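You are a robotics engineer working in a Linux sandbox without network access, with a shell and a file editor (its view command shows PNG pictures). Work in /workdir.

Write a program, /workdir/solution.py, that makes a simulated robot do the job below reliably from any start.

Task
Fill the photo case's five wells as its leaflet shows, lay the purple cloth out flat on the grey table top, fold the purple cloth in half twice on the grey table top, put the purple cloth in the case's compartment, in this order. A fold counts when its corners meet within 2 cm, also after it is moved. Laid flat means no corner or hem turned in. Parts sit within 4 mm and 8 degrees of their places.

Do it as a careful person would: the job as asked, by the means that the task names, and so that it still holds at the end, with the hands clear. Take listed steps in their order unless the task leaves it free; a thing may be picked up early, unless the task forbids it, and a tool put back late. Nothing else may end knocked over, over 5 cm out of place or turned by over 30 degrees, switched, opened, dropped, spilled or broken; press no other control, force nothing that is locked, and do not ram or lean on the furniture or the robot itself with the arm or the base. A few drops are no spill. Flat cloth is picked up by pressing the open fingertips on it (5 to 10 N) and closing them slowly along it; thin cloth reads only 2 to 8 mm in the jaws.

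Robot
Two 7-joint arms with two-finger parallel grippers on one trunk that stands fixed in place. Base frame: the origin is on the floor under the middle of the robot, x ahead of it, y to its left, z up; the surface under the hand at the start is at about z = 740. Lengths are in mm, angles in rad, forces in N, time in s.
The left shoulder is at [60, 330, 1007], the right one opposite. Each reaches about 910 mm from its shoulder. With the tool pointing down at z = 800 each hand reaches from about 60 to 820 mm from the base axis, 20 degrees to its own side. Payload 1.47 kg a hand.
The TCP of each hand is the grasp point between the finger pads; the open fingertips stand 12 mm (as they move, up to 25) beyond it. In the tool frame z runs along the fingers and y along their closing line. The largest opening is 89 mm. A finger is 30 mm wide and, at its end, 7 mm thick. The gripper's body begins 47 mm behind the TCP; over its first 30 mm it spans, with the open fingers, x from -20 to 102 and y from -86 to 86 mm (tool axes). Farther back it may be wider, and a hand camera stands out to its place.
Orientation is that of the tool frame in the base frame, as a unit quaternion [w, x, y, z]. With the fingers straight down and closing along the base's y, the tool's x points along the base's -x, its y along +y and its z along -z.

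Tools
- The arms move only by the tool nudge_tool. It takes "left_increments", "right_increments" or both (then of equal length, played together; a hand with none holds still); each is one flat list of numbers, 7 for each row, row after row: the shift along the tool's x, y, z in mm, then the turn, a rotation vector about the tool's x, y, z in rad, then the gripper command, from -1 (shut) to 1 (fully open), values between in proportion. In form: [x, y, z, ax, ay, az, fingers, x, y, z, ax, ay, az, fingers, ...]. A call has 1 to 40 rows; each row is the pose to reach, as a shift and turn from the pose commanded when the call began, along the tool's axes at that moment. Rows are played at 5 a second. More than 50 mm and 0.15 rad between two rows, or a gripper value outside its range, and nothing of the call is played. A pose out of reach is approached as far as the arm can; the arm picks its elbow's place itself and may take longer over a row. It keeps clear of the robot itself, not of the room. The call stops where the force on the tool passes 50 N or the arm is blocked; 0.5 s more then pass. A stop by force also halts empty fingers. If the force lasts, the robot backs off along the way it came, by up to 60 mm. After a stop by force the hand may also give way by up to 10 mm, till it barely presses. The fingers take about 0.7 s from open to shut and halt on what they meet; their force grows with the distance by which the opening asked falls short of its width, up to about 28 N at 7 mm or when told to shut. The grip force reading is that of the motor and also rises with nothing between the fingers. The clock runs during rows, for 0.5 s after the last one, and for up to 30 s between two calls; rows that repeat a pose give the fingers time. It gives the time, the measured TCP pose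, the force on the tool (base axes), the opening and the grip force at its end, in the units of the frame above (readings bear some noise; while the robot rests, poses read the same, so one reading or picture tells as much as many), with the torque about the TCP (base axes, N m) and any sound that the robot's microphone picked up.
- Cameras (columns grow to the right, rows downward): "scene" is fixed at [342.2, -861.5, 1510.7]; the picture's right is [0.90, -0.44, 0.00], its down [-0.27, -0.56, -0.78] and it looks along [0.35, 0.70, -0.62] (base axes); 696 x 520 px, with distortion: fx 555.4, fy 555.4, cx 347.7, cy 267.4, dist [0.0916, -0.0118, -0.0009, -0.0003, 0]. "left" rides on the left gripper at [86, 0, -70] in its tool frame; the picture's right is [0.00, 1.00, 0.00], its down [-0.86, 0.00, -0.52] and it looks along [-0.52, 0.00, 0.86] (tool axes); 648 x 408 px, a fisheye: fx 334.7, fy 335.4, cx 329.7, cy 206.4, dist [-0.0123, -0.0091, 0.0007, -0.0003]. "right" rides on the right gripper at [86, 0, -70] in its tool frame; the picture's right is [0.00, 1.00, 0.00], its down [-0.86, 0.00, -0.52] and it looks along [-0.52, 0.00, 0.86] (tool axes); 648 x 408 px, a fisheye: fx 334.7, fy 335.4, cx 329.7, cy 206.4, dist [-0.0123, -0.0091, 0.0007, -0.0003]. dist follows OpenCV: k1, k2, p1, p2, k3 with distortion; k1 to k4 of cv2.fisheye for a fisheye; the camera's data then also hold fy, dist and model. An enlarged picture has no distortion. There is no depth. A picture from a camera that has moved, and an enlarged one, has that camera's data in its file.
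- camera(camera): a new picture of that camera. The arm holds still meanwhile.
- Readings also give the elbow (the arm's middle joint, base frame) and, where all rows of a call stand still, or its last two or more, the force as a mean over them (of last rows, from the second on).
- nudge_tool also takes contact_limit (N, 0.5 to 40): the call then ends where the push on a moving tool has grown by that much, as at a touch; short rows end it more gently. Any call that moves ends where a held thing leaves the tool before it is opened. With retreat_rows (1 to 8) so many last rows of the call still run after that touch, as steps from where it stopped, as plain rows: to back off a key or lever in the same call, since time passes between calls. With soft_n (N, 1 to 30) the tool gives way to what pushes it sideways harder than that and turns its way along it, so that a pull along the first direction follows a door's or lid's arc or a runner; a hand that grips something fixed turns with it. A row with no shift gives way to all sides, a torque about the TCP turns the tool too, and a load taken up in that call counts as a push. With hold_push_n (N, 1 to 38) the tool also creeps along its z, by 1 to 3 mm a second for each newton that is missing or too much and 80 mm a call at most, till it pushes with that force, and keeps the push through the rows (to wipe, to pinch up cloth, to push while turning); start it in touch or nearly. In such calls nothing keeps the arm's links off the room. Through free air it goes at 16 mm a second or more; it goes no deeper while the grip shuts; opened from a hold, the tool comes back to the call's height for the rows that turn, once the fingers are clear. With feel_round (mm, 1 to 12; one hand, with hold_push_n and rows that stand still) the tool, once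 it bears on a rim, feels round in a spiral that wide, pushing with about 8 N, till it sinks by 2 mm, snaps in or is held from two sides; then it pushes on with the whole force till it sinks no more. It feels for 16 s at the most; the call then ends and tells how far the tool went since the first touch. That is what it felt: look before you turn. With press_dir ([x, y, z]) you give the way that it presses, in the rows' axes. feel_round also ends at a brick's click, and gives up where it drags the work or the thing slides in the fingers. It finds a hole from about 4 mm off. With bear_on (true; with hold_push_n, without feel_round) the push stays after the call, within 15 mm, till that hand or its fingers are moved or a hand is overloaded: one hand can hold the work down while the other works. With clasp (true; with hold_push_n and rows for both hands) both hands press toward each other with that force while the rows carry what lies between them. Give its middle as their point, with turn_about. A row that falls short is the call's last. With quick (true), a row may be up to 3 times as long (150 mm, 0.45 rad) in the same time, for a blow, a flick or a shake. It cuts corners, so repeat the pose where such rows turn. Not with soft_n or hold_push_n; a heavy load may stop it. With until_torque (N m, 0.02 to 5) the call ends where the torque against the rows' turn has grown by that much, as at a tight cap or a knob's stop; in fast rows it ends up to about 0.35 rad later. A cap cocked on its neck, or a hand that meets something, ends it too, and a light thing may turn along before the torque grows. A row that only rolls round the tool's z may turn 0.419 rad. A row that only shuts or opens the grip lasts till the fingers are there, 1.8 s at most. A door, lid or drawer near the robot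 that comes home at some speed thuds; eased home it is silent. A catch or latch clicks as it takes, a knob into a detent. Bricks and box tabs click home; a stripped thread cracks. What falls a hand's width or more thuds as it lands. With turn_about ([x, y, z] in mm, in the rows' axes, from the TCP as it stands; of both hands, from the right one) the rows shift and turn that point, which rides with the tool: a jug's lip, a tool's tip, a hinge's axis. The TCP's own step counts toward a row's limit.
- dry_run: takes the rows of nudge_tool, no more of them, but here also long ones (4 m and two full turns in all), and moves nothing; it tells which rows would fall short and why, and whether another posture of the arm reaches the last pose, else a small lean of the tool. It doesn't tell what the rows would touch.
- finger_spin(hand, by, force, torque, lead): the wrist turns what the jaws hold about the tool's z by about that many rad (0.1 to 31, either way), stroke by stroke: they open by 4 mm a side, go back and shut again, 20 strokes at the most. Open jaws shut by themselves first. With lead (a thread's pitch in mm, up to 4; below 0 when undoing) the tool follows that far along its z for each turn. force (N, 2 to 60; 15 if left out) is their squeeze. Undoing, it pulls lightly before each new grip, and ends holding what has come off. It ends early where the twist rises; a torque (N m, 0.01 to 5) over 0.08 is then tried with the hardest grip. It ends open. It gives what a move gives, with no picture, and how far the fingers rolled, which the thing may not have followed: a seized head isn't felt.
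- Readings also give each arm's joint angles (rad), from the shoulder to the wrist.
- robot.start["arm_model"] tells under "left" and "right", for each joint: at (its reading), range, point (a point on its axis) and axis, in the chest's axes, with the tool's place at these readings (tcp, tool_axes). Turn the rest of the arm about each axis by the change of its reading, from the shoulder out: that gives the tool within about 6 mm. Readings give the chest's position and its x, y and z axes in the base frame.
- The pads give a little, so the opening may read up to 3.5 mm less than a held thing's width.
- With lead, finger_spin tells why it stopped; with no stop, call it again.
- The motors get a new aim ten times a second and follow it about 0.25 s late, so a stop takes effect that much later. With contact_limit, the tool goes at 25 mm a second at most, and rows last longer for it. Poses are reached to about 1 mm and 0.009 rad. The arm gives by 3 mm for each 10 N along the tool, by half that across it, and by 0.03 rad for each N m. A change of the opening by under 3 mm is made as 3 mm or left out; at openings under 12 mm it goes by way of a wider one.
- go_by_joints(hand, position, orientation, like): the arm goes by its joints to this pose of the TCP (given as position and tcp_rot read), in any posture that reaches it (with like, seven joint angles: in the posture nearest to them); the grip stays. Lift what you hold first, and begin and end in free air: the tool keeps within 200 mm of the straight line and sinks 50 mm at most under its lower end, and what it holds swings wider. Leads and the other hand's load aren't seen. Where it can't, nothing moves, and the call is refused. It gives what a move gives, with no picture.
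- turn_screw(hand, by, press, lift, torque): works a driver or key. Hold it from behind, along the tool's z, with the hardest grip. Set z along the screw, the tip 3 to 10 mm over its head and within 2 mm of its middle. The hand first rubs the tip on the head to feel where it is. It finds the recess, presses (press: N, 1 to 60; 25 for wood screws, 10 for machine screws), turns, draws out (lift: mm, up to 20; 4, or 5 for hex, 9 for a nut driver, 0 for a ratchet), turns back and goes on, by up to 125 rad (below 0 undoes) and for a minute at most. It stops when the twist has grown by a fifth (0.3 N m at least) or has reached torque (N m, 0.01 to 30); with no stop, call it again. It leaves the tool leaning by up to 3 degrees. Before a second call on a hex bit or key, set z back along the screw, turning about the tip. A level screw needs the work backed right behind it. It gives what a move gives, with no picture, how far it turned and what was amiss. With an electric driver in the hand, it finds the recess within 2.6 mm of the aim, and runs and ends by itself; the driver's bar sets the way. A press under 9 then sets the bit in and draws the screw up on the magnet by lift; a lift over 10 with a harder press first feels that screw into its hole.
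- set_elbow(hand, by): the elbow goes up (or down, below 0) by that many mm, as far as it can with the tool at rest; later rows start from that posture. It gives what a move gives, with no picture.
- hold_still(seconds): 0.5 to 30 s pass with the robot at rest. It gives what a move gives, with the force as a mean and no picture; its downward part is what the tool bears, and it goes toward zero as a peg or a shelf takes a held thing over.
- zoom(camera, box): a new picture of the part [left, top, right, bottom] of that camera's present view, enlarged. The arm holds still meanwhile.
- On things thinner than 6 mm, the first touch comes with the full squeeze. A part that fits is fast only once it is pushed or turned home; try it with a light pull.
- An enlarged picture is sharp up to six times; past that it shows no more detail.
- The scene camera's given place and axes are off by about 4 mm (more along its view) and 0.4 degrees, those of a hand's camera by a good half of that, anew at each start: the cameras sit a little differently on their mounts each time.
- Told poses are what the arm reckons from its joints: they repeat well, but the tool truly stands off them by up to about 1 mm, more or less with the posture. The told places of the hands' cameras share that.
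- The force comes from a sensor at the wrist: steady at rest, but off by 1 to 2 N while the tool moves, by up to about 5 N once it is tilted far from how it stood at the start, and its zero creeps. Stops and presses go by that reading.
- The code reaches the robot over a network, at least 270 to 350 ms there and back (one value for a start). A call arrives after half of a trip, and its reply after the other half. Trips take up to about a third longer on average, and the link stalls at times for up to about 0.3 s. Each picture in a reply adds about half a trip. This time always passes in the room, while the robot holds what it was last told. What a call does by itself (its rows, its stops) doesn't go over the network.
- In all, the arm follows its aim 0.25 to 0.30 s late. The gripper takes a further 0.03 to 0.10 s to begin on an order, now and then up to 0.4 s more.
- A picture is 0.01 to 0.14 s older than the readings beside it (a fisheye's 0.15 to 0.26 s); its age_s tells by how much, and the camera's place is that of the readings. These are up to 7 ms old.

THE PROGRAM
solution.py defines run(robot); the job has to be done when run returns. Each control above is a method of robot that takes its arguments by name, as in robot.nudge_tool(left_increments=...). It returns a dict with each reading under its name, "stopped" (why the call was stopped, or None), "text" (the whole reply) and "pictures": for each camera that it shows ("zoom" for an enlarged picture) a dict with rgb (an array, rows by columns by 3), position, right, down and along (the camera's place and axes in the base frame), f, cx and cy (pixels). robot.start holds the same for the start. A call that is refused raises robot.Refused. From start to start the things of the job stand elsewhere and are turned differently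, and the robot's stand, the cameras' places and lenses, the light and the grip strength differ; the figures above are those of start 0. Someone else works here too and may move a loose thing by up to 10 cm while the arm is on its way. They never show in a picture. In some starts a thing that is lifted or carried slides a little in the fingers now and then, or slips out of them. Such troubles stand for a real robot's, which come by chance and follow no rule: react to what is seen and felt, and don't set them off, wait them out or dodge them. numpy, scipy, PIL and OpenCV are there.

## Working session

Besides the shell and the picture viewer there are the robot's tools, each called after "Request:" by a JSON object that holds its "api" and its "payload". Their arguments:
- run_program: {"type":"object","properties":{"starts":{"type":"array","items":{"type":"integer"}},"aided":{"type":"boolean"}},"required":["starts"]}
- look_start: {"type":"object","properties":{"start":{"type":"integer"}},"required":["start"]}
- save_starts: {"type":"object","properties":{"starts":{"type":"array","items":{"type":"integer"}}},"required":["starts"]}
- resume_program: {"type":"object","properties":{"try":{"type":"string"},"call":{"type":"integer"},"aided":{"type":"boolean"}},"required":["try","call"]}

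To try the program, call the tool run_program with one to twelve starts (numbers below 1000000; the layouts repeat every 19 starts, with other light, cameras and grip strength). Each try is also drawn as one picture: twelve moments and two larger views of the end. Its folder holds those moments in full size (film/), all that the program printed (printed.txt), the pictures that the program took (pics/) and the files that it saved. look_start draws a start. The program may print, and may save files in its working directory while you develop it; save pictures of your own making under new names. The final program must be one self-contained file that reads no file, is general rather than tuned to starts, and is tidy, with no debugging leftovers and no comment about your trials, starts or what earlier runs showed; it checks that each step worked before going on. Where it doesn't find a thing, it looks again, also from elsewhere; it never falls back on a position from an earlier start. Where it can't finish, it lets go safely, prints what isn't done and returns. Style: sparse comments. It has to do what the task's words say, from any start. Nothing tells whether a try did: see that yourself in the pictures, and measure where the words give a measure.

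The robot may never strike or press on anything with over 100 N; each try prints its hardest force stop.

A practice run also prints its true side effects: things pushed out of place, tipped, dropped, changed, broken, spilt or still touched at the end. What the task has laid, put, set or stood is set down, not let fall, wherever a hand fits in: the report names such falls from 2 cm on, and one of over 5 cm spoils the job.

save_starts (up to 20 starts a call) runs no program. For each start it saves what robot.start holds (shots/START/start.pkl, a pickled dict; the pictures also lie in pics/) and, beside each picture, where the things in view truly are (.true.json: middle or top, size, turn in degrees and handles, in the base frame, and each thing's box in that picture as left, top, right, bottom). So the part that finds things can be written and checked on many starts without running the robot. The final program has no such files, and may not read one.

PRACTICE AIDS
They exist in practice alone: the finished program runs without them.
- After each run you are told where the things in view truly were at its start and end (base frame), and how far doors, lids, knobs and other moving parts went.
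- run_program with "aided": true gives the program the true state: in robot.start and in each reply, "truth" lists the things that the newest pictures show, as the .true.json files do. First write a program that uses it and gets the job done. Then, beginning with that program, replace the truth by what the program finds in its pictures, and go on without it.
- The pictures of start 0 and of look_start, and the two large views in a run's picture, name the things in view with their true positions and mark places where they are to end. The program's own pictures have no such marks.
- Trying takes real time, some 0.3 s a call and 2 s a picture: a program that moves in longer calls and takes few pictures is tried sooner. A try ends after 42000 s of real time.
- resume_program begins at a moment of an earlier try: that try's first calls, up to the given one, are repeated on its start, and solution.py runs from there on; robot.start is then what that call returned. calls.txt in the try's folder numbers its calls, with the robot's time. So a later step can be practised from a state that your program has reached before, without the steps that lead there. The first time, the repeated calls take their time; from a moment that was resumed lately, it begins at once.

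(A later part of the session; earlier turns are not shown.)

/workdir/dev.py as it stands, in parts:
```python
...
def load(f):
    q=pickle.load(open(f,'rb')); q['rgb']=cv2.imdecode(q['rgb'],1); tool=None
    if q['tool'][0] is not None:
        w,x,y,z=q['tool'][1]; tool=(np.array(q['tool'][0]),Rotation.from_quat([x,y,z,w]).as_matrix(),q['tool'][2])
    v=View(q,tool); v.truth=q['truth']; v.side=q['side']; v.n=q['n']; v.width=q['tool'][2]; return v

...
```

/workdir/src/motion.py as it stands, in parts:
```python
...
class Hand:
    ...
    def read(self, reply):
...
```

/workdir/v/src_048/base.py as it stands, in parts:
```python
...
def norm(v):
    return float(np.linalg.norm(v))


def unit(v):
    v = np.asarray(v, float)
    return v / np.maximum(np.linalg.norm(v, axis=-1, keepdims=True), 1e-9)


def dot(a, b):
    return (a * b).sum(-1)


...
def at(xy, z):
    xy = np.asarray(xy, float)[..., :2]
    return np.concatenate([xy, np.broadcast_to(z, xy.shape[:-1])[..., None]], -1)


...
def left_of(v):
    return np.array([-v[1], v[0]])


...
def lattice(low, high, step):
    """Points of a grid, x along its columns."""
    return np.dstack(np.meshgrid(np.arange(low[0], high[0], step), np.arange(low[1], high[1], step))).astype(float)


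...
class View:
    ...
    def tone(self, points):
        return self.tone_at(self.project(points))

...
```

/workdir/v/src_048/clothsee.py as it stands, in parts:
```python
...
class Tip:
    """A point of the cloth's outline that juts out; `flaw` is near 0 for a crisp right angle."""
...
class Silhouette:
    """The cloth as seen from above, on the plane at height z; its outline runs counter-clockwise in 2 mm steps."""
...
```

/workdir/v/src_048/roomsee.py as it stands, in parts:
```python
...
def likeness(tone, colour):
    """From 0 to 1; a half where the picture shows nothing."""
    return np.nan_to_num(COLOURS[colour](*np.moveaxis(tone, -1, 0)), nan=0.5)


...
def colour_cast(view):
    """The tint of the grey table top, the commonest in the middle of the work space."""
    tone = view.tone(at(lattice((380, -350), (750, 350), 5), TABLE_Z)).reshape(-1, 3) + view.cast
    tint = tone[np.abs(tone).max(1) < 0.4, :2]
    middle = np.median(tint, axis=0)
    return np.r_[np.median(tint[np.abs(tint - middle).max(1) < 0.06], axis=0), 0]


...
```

View /workdir/v/a.png

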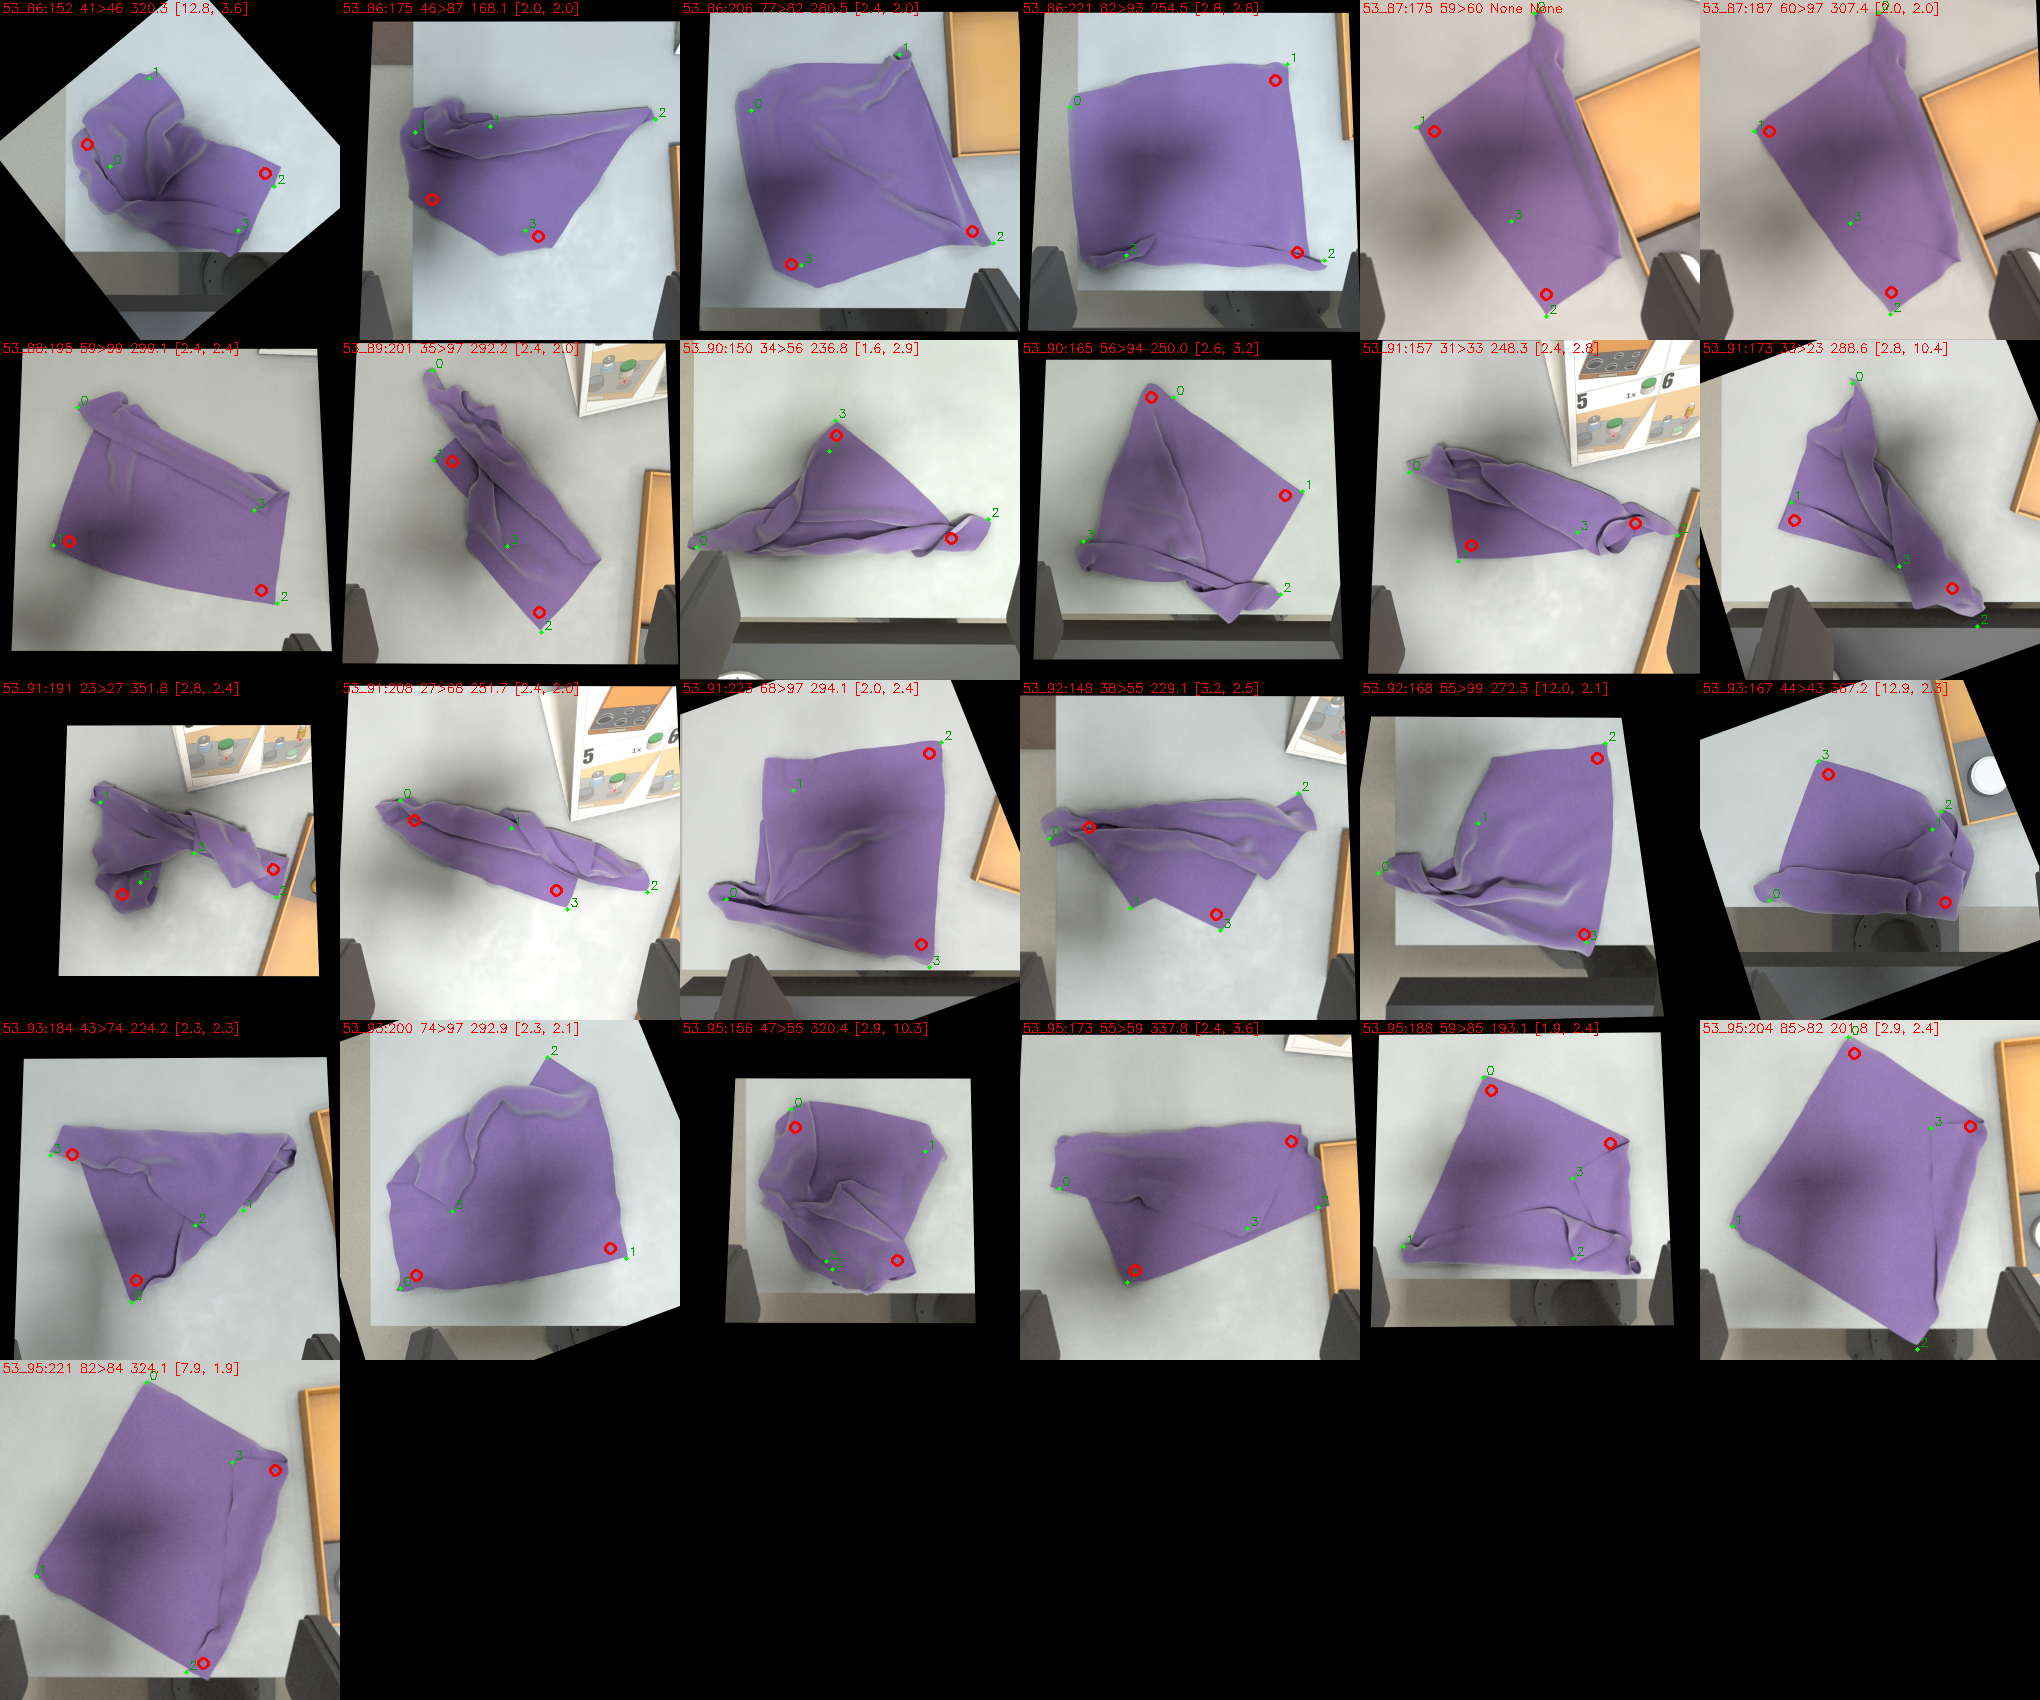

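```bash
cd /workdir && cat > v/feat.py <<'EOF'
exec(open('dev.py').read())
say=lambda *a:0
S=pickle.load(open('v/set.pkl','rb')); out=[]
for s in S:
    if s['share']>88 or s['fold']: continue
    v=load(f"{s['d']}/pk/{s['n']:03d}.pkl"); sh=Silhouette(v,s['c'],742)
    if sh.share<0.1: continue
    grid=lattice(s['c']-340,s['c']+340,1); light=np.nan_to_num(v.tone(at(grid,742))[...,2])
    s.update(light=np.float16(light),depths=np.float16(sh.depths),outline=sh.outline,low=sh.low,tips=[t.index for t in sh.tips]); out.append(s)
pickle.dump(out,open('v/set2.pkl','wb')); print(len(out))
EOF
time python3 v/feat.py
cat > v/feat2.py <<'EOF'
exec(open('dev.py').read())
S=pickle.load(open('v/set2.pkl','rb')); X=[];Y=[]
for s in S:
    if s['spots'] is None or len(s['spots'])<2 or 'next' not in s or s['span'] is None or s['k']==0: continue
    L=np.float32(s['light']); D=np.float32(s['depths']); g=ndimage.gaussian_gradient_magnitude(L,1.2); m=np.float32(D>5)
    R=[ndimage.gaussian_filter(np.clip(g-0.008,0,0.04)*m,sg)/(ndimage.gaussian_filter(m,sg)+1e-6)*1000 for sg in (12,24)]
    O=s['outline']; tips=[Tip(O,i) for i in s['tips']]
    if not tips: continue
    T=[min(tips,key=lambda t:norm(t.xy-p)) for p in s['spots']]
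    def bulge(a,b):
        arc=np.roll(O,-a.index,0)[:max((b.index-a.index)%len(O),1)]; return np.abs((a.corner-arc)@left_of(unit(b.corner-a.corner))).max()
    r=[[Rk[int(p[1]-s['low'][1]),int(p[0]-s['low'][0])] for p in s['spots']] for Rk in R]; ln=norm(T[0].corner-T[1].corner)
    X.append([1,s['share'],min(t.flaw for t in T),max(t.flaw for t in T),min(bulge(*T),bulge(*T[::-1]),60),max(ln-348,0),max(330-ln,0),min(r[0]),max(r[0]),min(r[1]),max(r[1])]); Y.append(s['next'])
X=np.array(X);Y=np.array(Y); pickle.dump((X,Y),open('v/xy.pkl','wb'))
N='one share minflaw maxflaw bulge long short minr12 maxr12 minr24 maxr24'.split(); print(len(Y),Y.std(),dict(zip(N,X.mean(0).round(1))))
for cols in ([0,1],[0,1,2,3,4,5,6],[0,1,2,3,4,5,6,7,8],[0,1,2,3,4,5,6,9,10],[0,1,9,10]):
    w=np.linalg.lstsq(X[:,cols],Y,rcond=None)[0]; e=(X[:,cols]@w-Y).std(); se=e*np.sqrt(np.diag(np.linalg.inv(X[:,cols].T@X[:,cols])))
    print(round(e,1),{N[c]:f'{a:.2f}±{b:.2f}' for c,a,b in zip(cols,w,se)})
EOF
time python3 v/feat2.py
```

```text
bash: 12841 Killed                     python3 v/feat.py

real	1m59.576s
user	0m33.473s
sys	0m32.333s
Traceback (most recent call last):
  File "/workdir/v/feat2.py", line 2, in <module>
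    S=pickle.load(open('v/set2.pkl','rb')); X=[];Y=[]
EOFError: Ran out of input

real	0m1.106s
user	0m0.671s
sys	0m0.362s
```

```bash
cd /workdir && free -m | head -2; df -h /workdir | tail -1; cat > v/feat.py <<'EOF'
exec(open('dev.py').read())
say=lambda *a:0
S=pickle.load(open('v/set.pkl','rb')); out=[]
for s in S:
    if s['share']>88 or s['fold']: continue
    v=load(f"{s['d']}/pk/{s['n']:03d}.pkl"); sh=Silhouette(v,s['c'],742)
    if sh.share<0.1: continue
    grid=lattice(s['c']-340,s['c']+340,1); L=np.nan_to_num(v.tone(at(grid,742))[...,2])
    g=ndimage.gaussian_gradient_magnitude(L,1.2); m=np.float32(sh.depths>5)
    R=[(cv2.GaussianBlur(np.clip(g-0.008,0,0.04)*m,(0,0),sg)/(cv2.GaussianBlur(m,(0,0),sg)+1e-6)*1000)[::5,::5].astype(np.float16) for sg in (12,24)]
    s.update(R=R,outline=sh.outline,low=sh.low.copy(),tips=[t.index for t in sh.tips]); out.append(s)
pickle.dump(out,open('v/set2.pkl','wb')); print(len(out))
EOF
time python3 v/feat.py
python3 - <<'EOF'
import re
s=open('/workdir/v/feat2.py').read()
s=re.sub(r"    L=np.float32.*\n.*\n","    R=s['R']\n",s).replace("int(p[1]-s['low'][1]),int(p[0]-s['low'][0])","round((p[1]-s['low'][1])/5),round((p[0]-s['low'][0])/5)")
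open('/workdir/v/feat2.py','w').write(s)
EOF
python3 v/feat2.py
```

```text
               total        used        free      shared  buff/cache   available
Mem:            3984         337        3232          13         639        3646
/dev/vda        252G  8.0G   74G  10% /
362
200 23.40133628128958 {'one': np.float64(1.0), 'share': np.float64(51.8), 'minflaw': np.float64(0.4), 'maxflaw': np.float64(1.9), 'bulge': np.float64(24.9), 'long': np.float64(0.7), 'short': np.float64(36.6), 'minr12': np.float64(1.8), 'maxr12': np.float64(7.1), 'minr24': np.float64(2.1), 'maxr24': np.float64(6.5)}
17.7 {'one': '30.16±3.52', 'share': '0.78±0.06'}
15.8 {'one': '51.79±6.65', 'share': '0.55±0.08', 'minflaw': '-2.46±1.81', 'maxflaw': '2.55±0.81', 'bulge': '-0.36±0.07', 'long': '-0.58±0.20', 'short': '-0.12±0.03'}
15.0 {'one': '59.10±6.54', 'share': '0.50±0.08', 'minflaw': '-1.08±1.76', 'maxflaw': '2.76±0.79', 'bulge': '-0.33±0.07', 'long': '-0.64±0.19', 'short': '-0.11±0.03', 'minr12': '-0.77±0.47', 'maxr12': '-0.68±0.20'}
15.0 {'one': '62.12±6.76', 'share': '0.45±0.08', 'minflaw': '-0.96±1.78', 'maxflaw': '2.80±0.79', 'bulge': '-0.33±0.07', 'long': '-0.62±0.19', 'short': '-0.11±0.03', 'minr24': '-1.08±0.54', 'maxr24': '-0.80±0.27'}
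16.9 {'one': '45.34±4.94', 'share': '0.63±0.07', 'minr24': '-1.41±0.58', 'maxr24': '-0.69±0.30'}
real	0m55.974s
user	0m54.931s
sys	0m1.837s
```

```bash
cd /workdir && cat > v/heap.py <<'EOF'
exec(open('dev.py').read())
S=[s for s in pickle.load(open('v/set2.pkl','rb')) if s['k']==0]; print(len(S)); T=[]; seen=set()
for s in S[::-1]:
    no=int(s['d'].split('start')[1])%19
    if no in seen: continue
    seen.add(no)
    O=s['outline']; c=s['c']; Z=400; r=210; im=np.full((Z,Z,3),255,np.uint8)
    px=lambda q:(int(Z/2*(1-(q[1]-c[1])/r)),int(Z/2*(1-(q[0]-c[0])/r)))
    cv2.fillPoly(im,[np.int32([px(q) for q in O])],(220,190,200))
    back, ahead = (np.roll(O, k, 0) - O for k in (20, -20))
    inner = np.degrees(np.arctan2(ahead[:, 0] * back[:, 1] - ahead[:, 1] * back[:, 0], dot(ahead, back)) % (2 * np.pi))
    for i in s['tips']: cv2.circle(im,px(O[i]),4,(0,0,255),-1); cv2.putText(im,f'{2*i}:{inner[i]:.0f}',px(O[i]),0,.4,(0,0,200),1)
    for i in np.flatnonzero((inner==ndimage.maximum_filter1d(inner,31,mode='wrap'))&(inner>200)): cv2.circle(im,px(O[i]),4,(255,0,0),-1)
    for i,q in enumerate(s['C']): cv2.circle(im,px(q),3,(0,160,0),-1); cv2.putText(im,f'{i}z{q[2]-740:.0f}',np.add(px(q),[3,10]),0,.4,(0,120,0),1)
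    cv2.putText(im,f'{no} {c.round()}',(2,12),0,.45,0,1); T.append(im)
cols=5; T+=[0*T[0]]*(-len(T)%cols); cv2.imwrite('v/a.png',np.vstack([np.hstack(T[i:i+cols]) for i in range(0,len(T),cols)]))
EOF
python3 v/heap.py
```

```text
41
```

View /workdir/v/a.png

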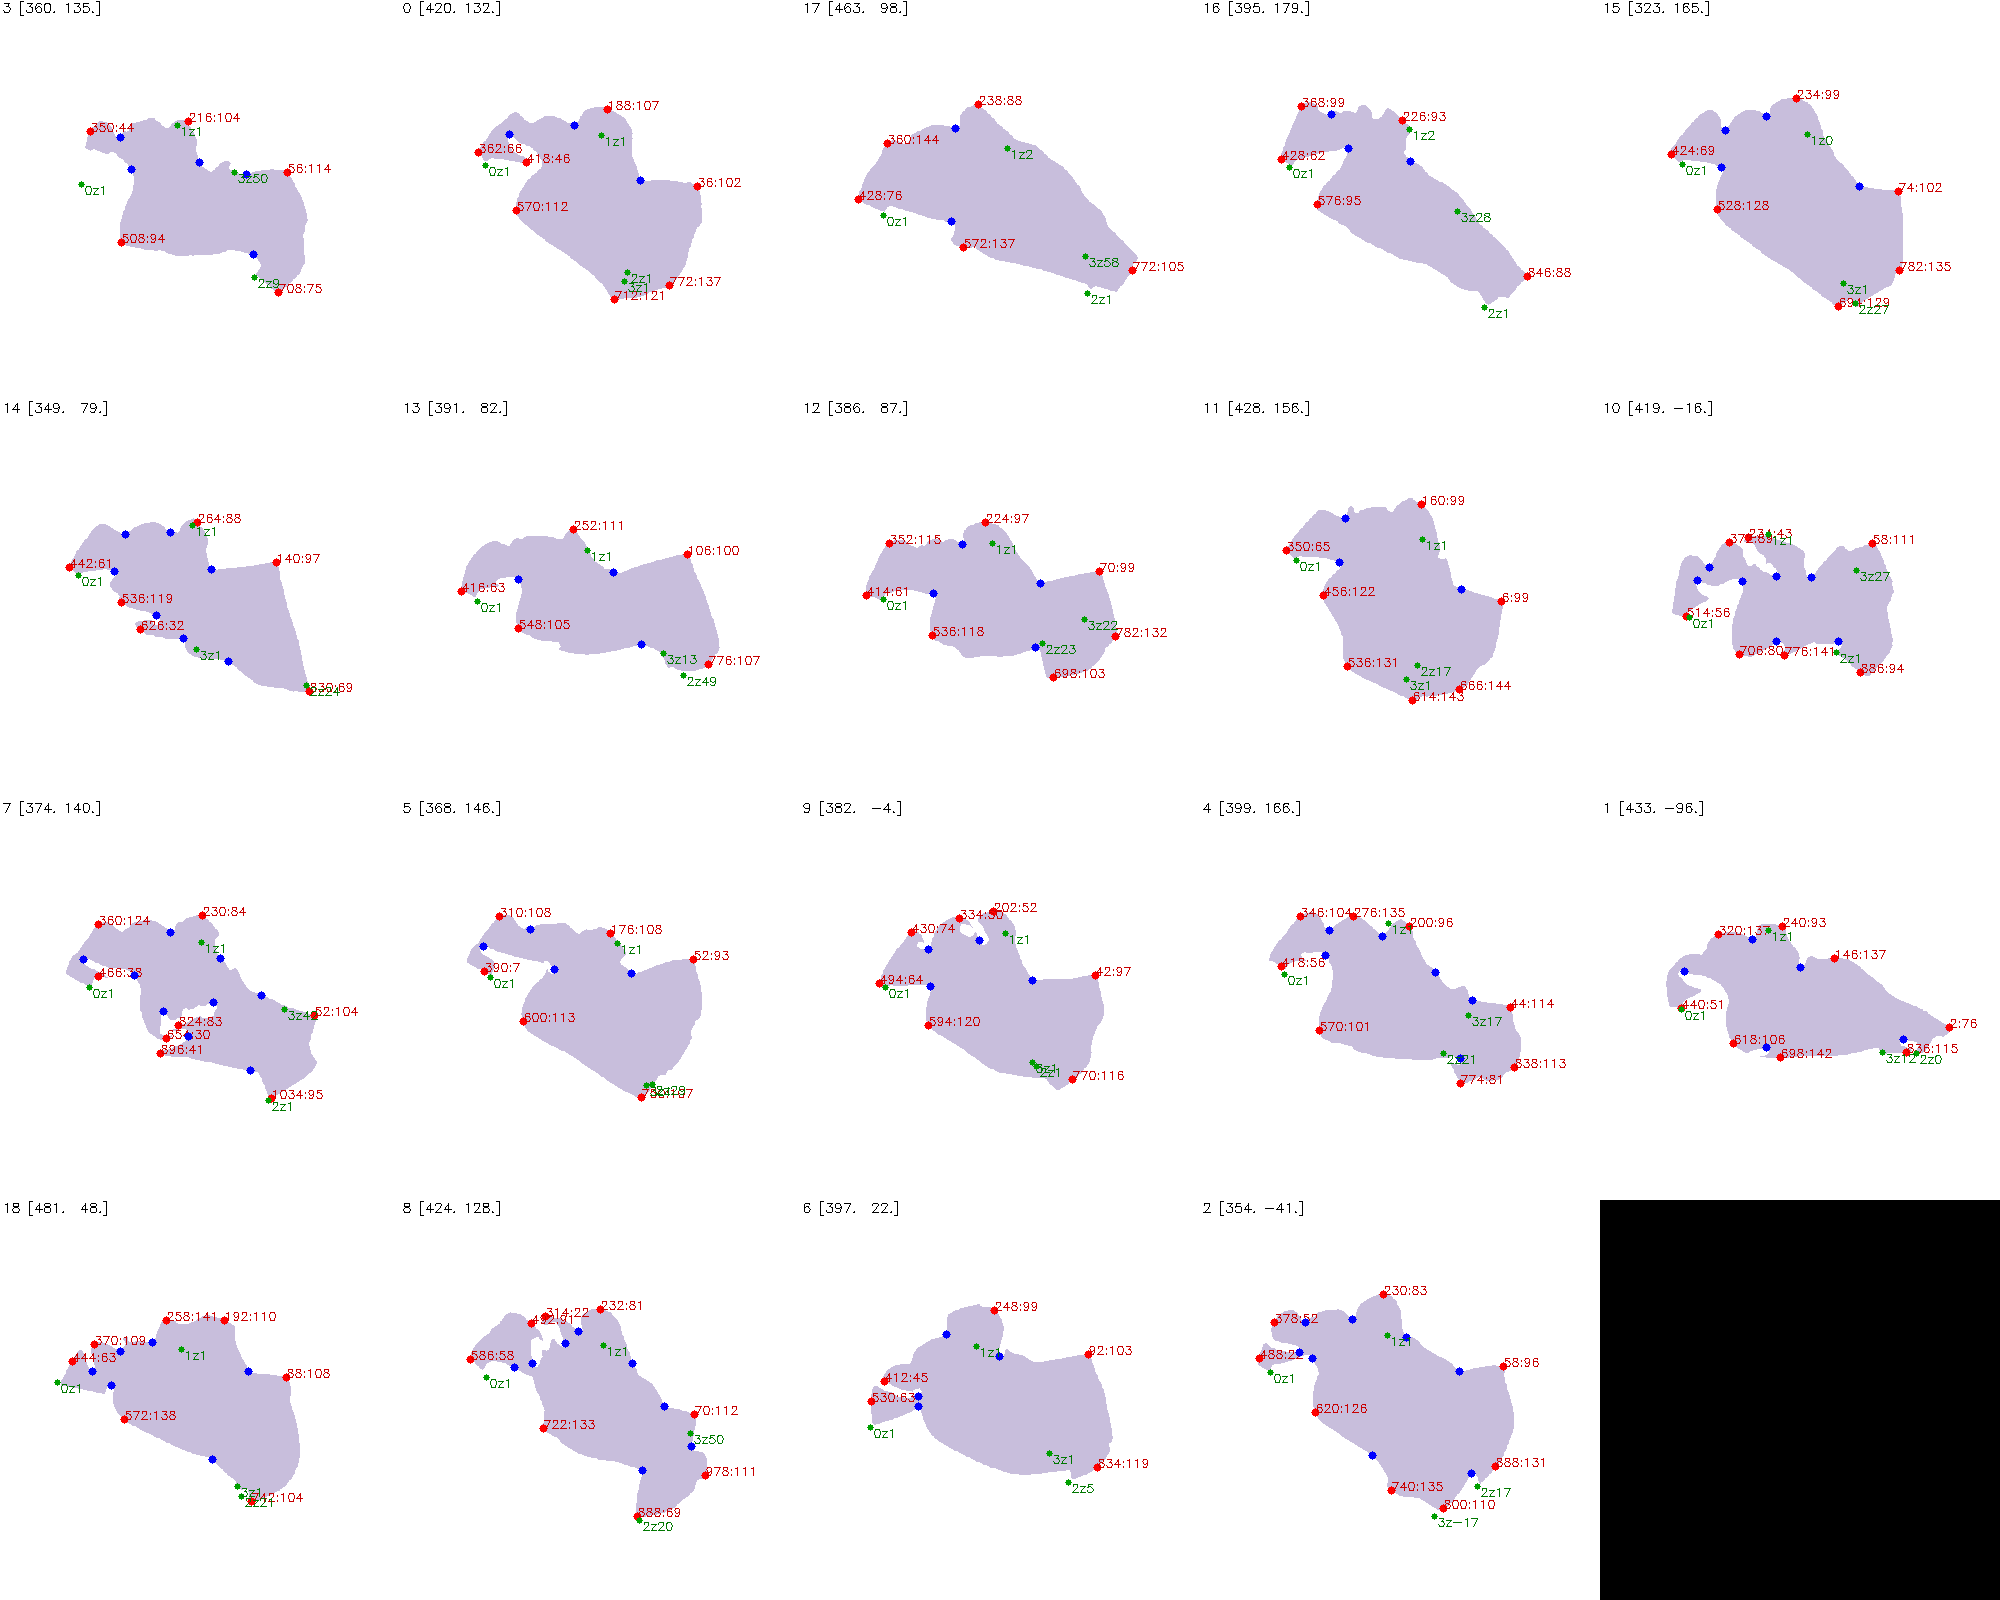

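```bash
cd /workdir && cat > v/sheen.py <<'EOF'
exec(open('dev.py').read())
S=[s for s in pickle.load(open('v/set2.pkl','rb')) if s['k']==0]; T=[]; seen=set()
for s in S[::-1]:
    no=int(s['d'].split('start')[1])%19
    if no in seen or no not in (3,0,10,7,8,6,2,5): continue
    seen.add(no); v=load(f"{s['d']}/pk/{s['n']:03d}.pkl")
    first=[load(f) for f in sorted(glob.glob(s['d']+'/pk/*.pkl'))[:2]]; v.cast=colour_cast([f for f in first if f.side==v.side][0])
    g=lattice(s['c']-200,s['c']+200,1); t=np.nan_to_num(v.tone(at(g,742))); m=t[...,0]-t[...,1]
    im=np.zeros(m.shape+(3,),np.uint8)
    for th,c in ((0.04,(90,90,90)),(0.07,(255,0,0)),(0.1,(0,255,0)),(0.15,(0,255,255)),(0.22,(0,0,255))): im[m>th]=c
    im[likeness(t,'purple')>0.7]=(255,255,255); T.append(im)
cv2.imwrite('v/a.png',np.vstack([np.hstack(T[:4]),np.hstack(T[4:8])]))
EOF
python3 v/sheen.py
```

```text
Traceback (most recent call last):
  File "/workdir/v/sheen.py", line 12, in <module>
    cv2.imwrite('v/a.png',np.vstack([np.hstack(T[:4]),np.hstack(T[4:8])]))
                          ~~~~~~~~~^^^^^^^^^^^^^^^^^^^^^^^^^^^^^^^^^^^^^^
    return _nx.concatenate(arrs, 0, dtype=dtype, casting=casting)
           ~~~~~~~~~~~~~~~^^^^^^^^^^^^^^^^^^^^^^^^^^^^^^^^^^^^^^^
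ValueError: all the input array dimensions except for the concatenation axis must match exactly, but along dimension 1, the array at index 0 has size 1600 and the array at index 1 has size 1601
```

View /workdir/v/a.png

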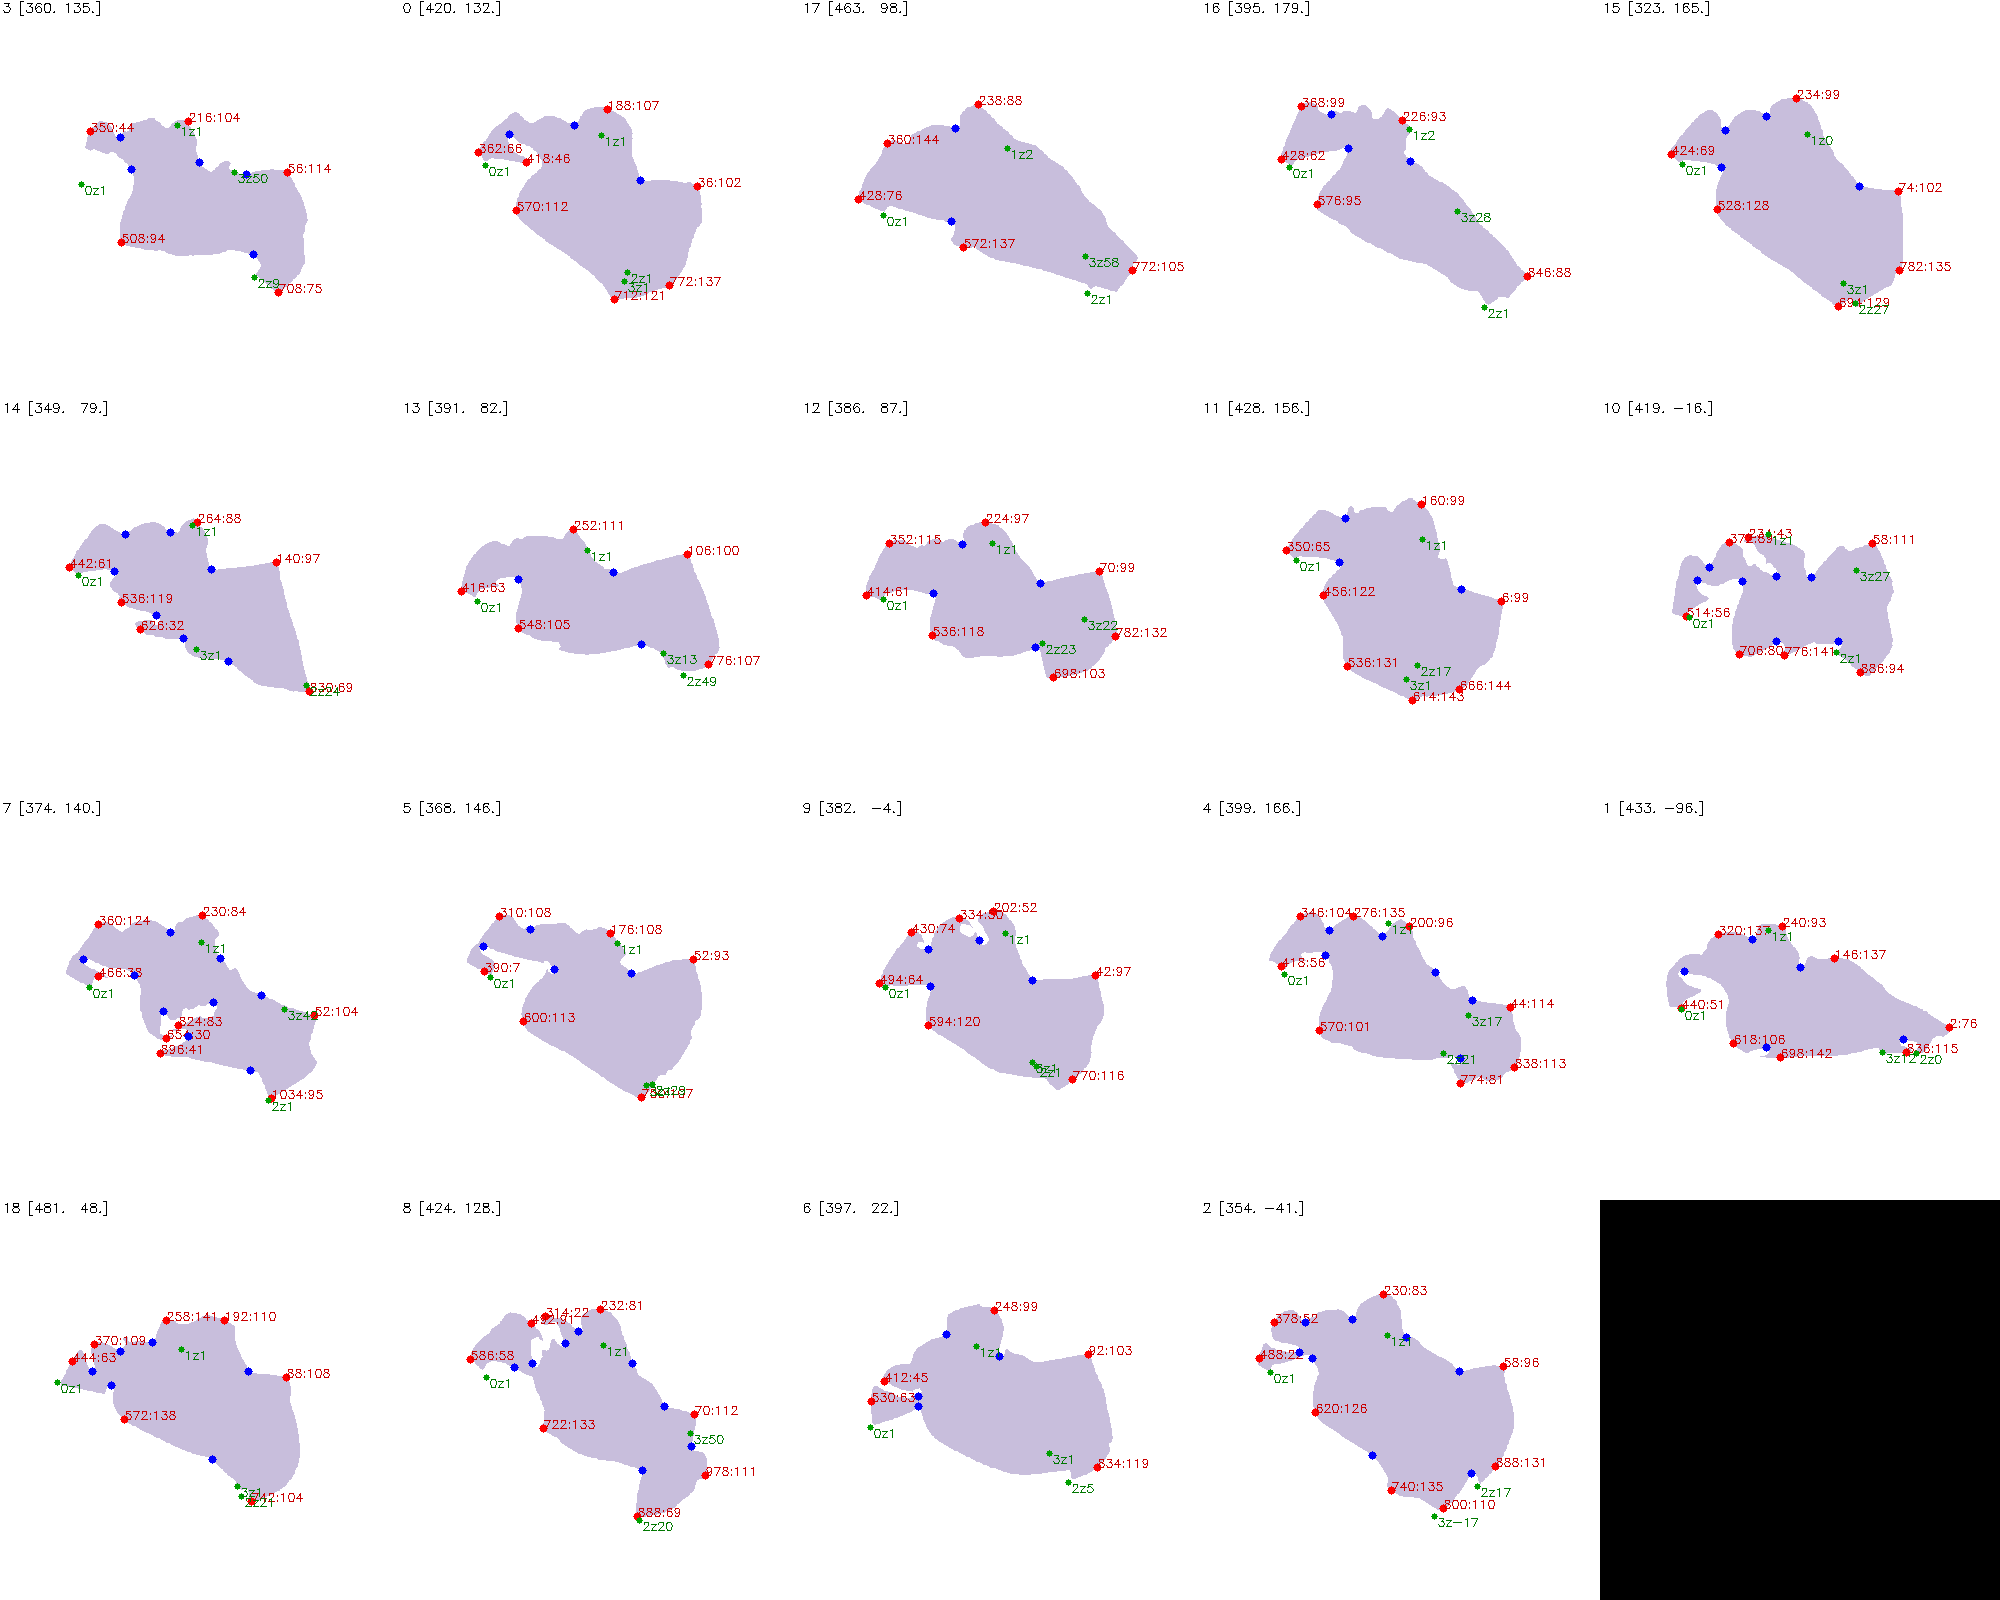

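```bash
cd /workdir && sed -i 's/T.append(im)/T.append(im[:400,:400])/' v/sheen.py && python3 v/sheen.py
```

```text
(no output)
```

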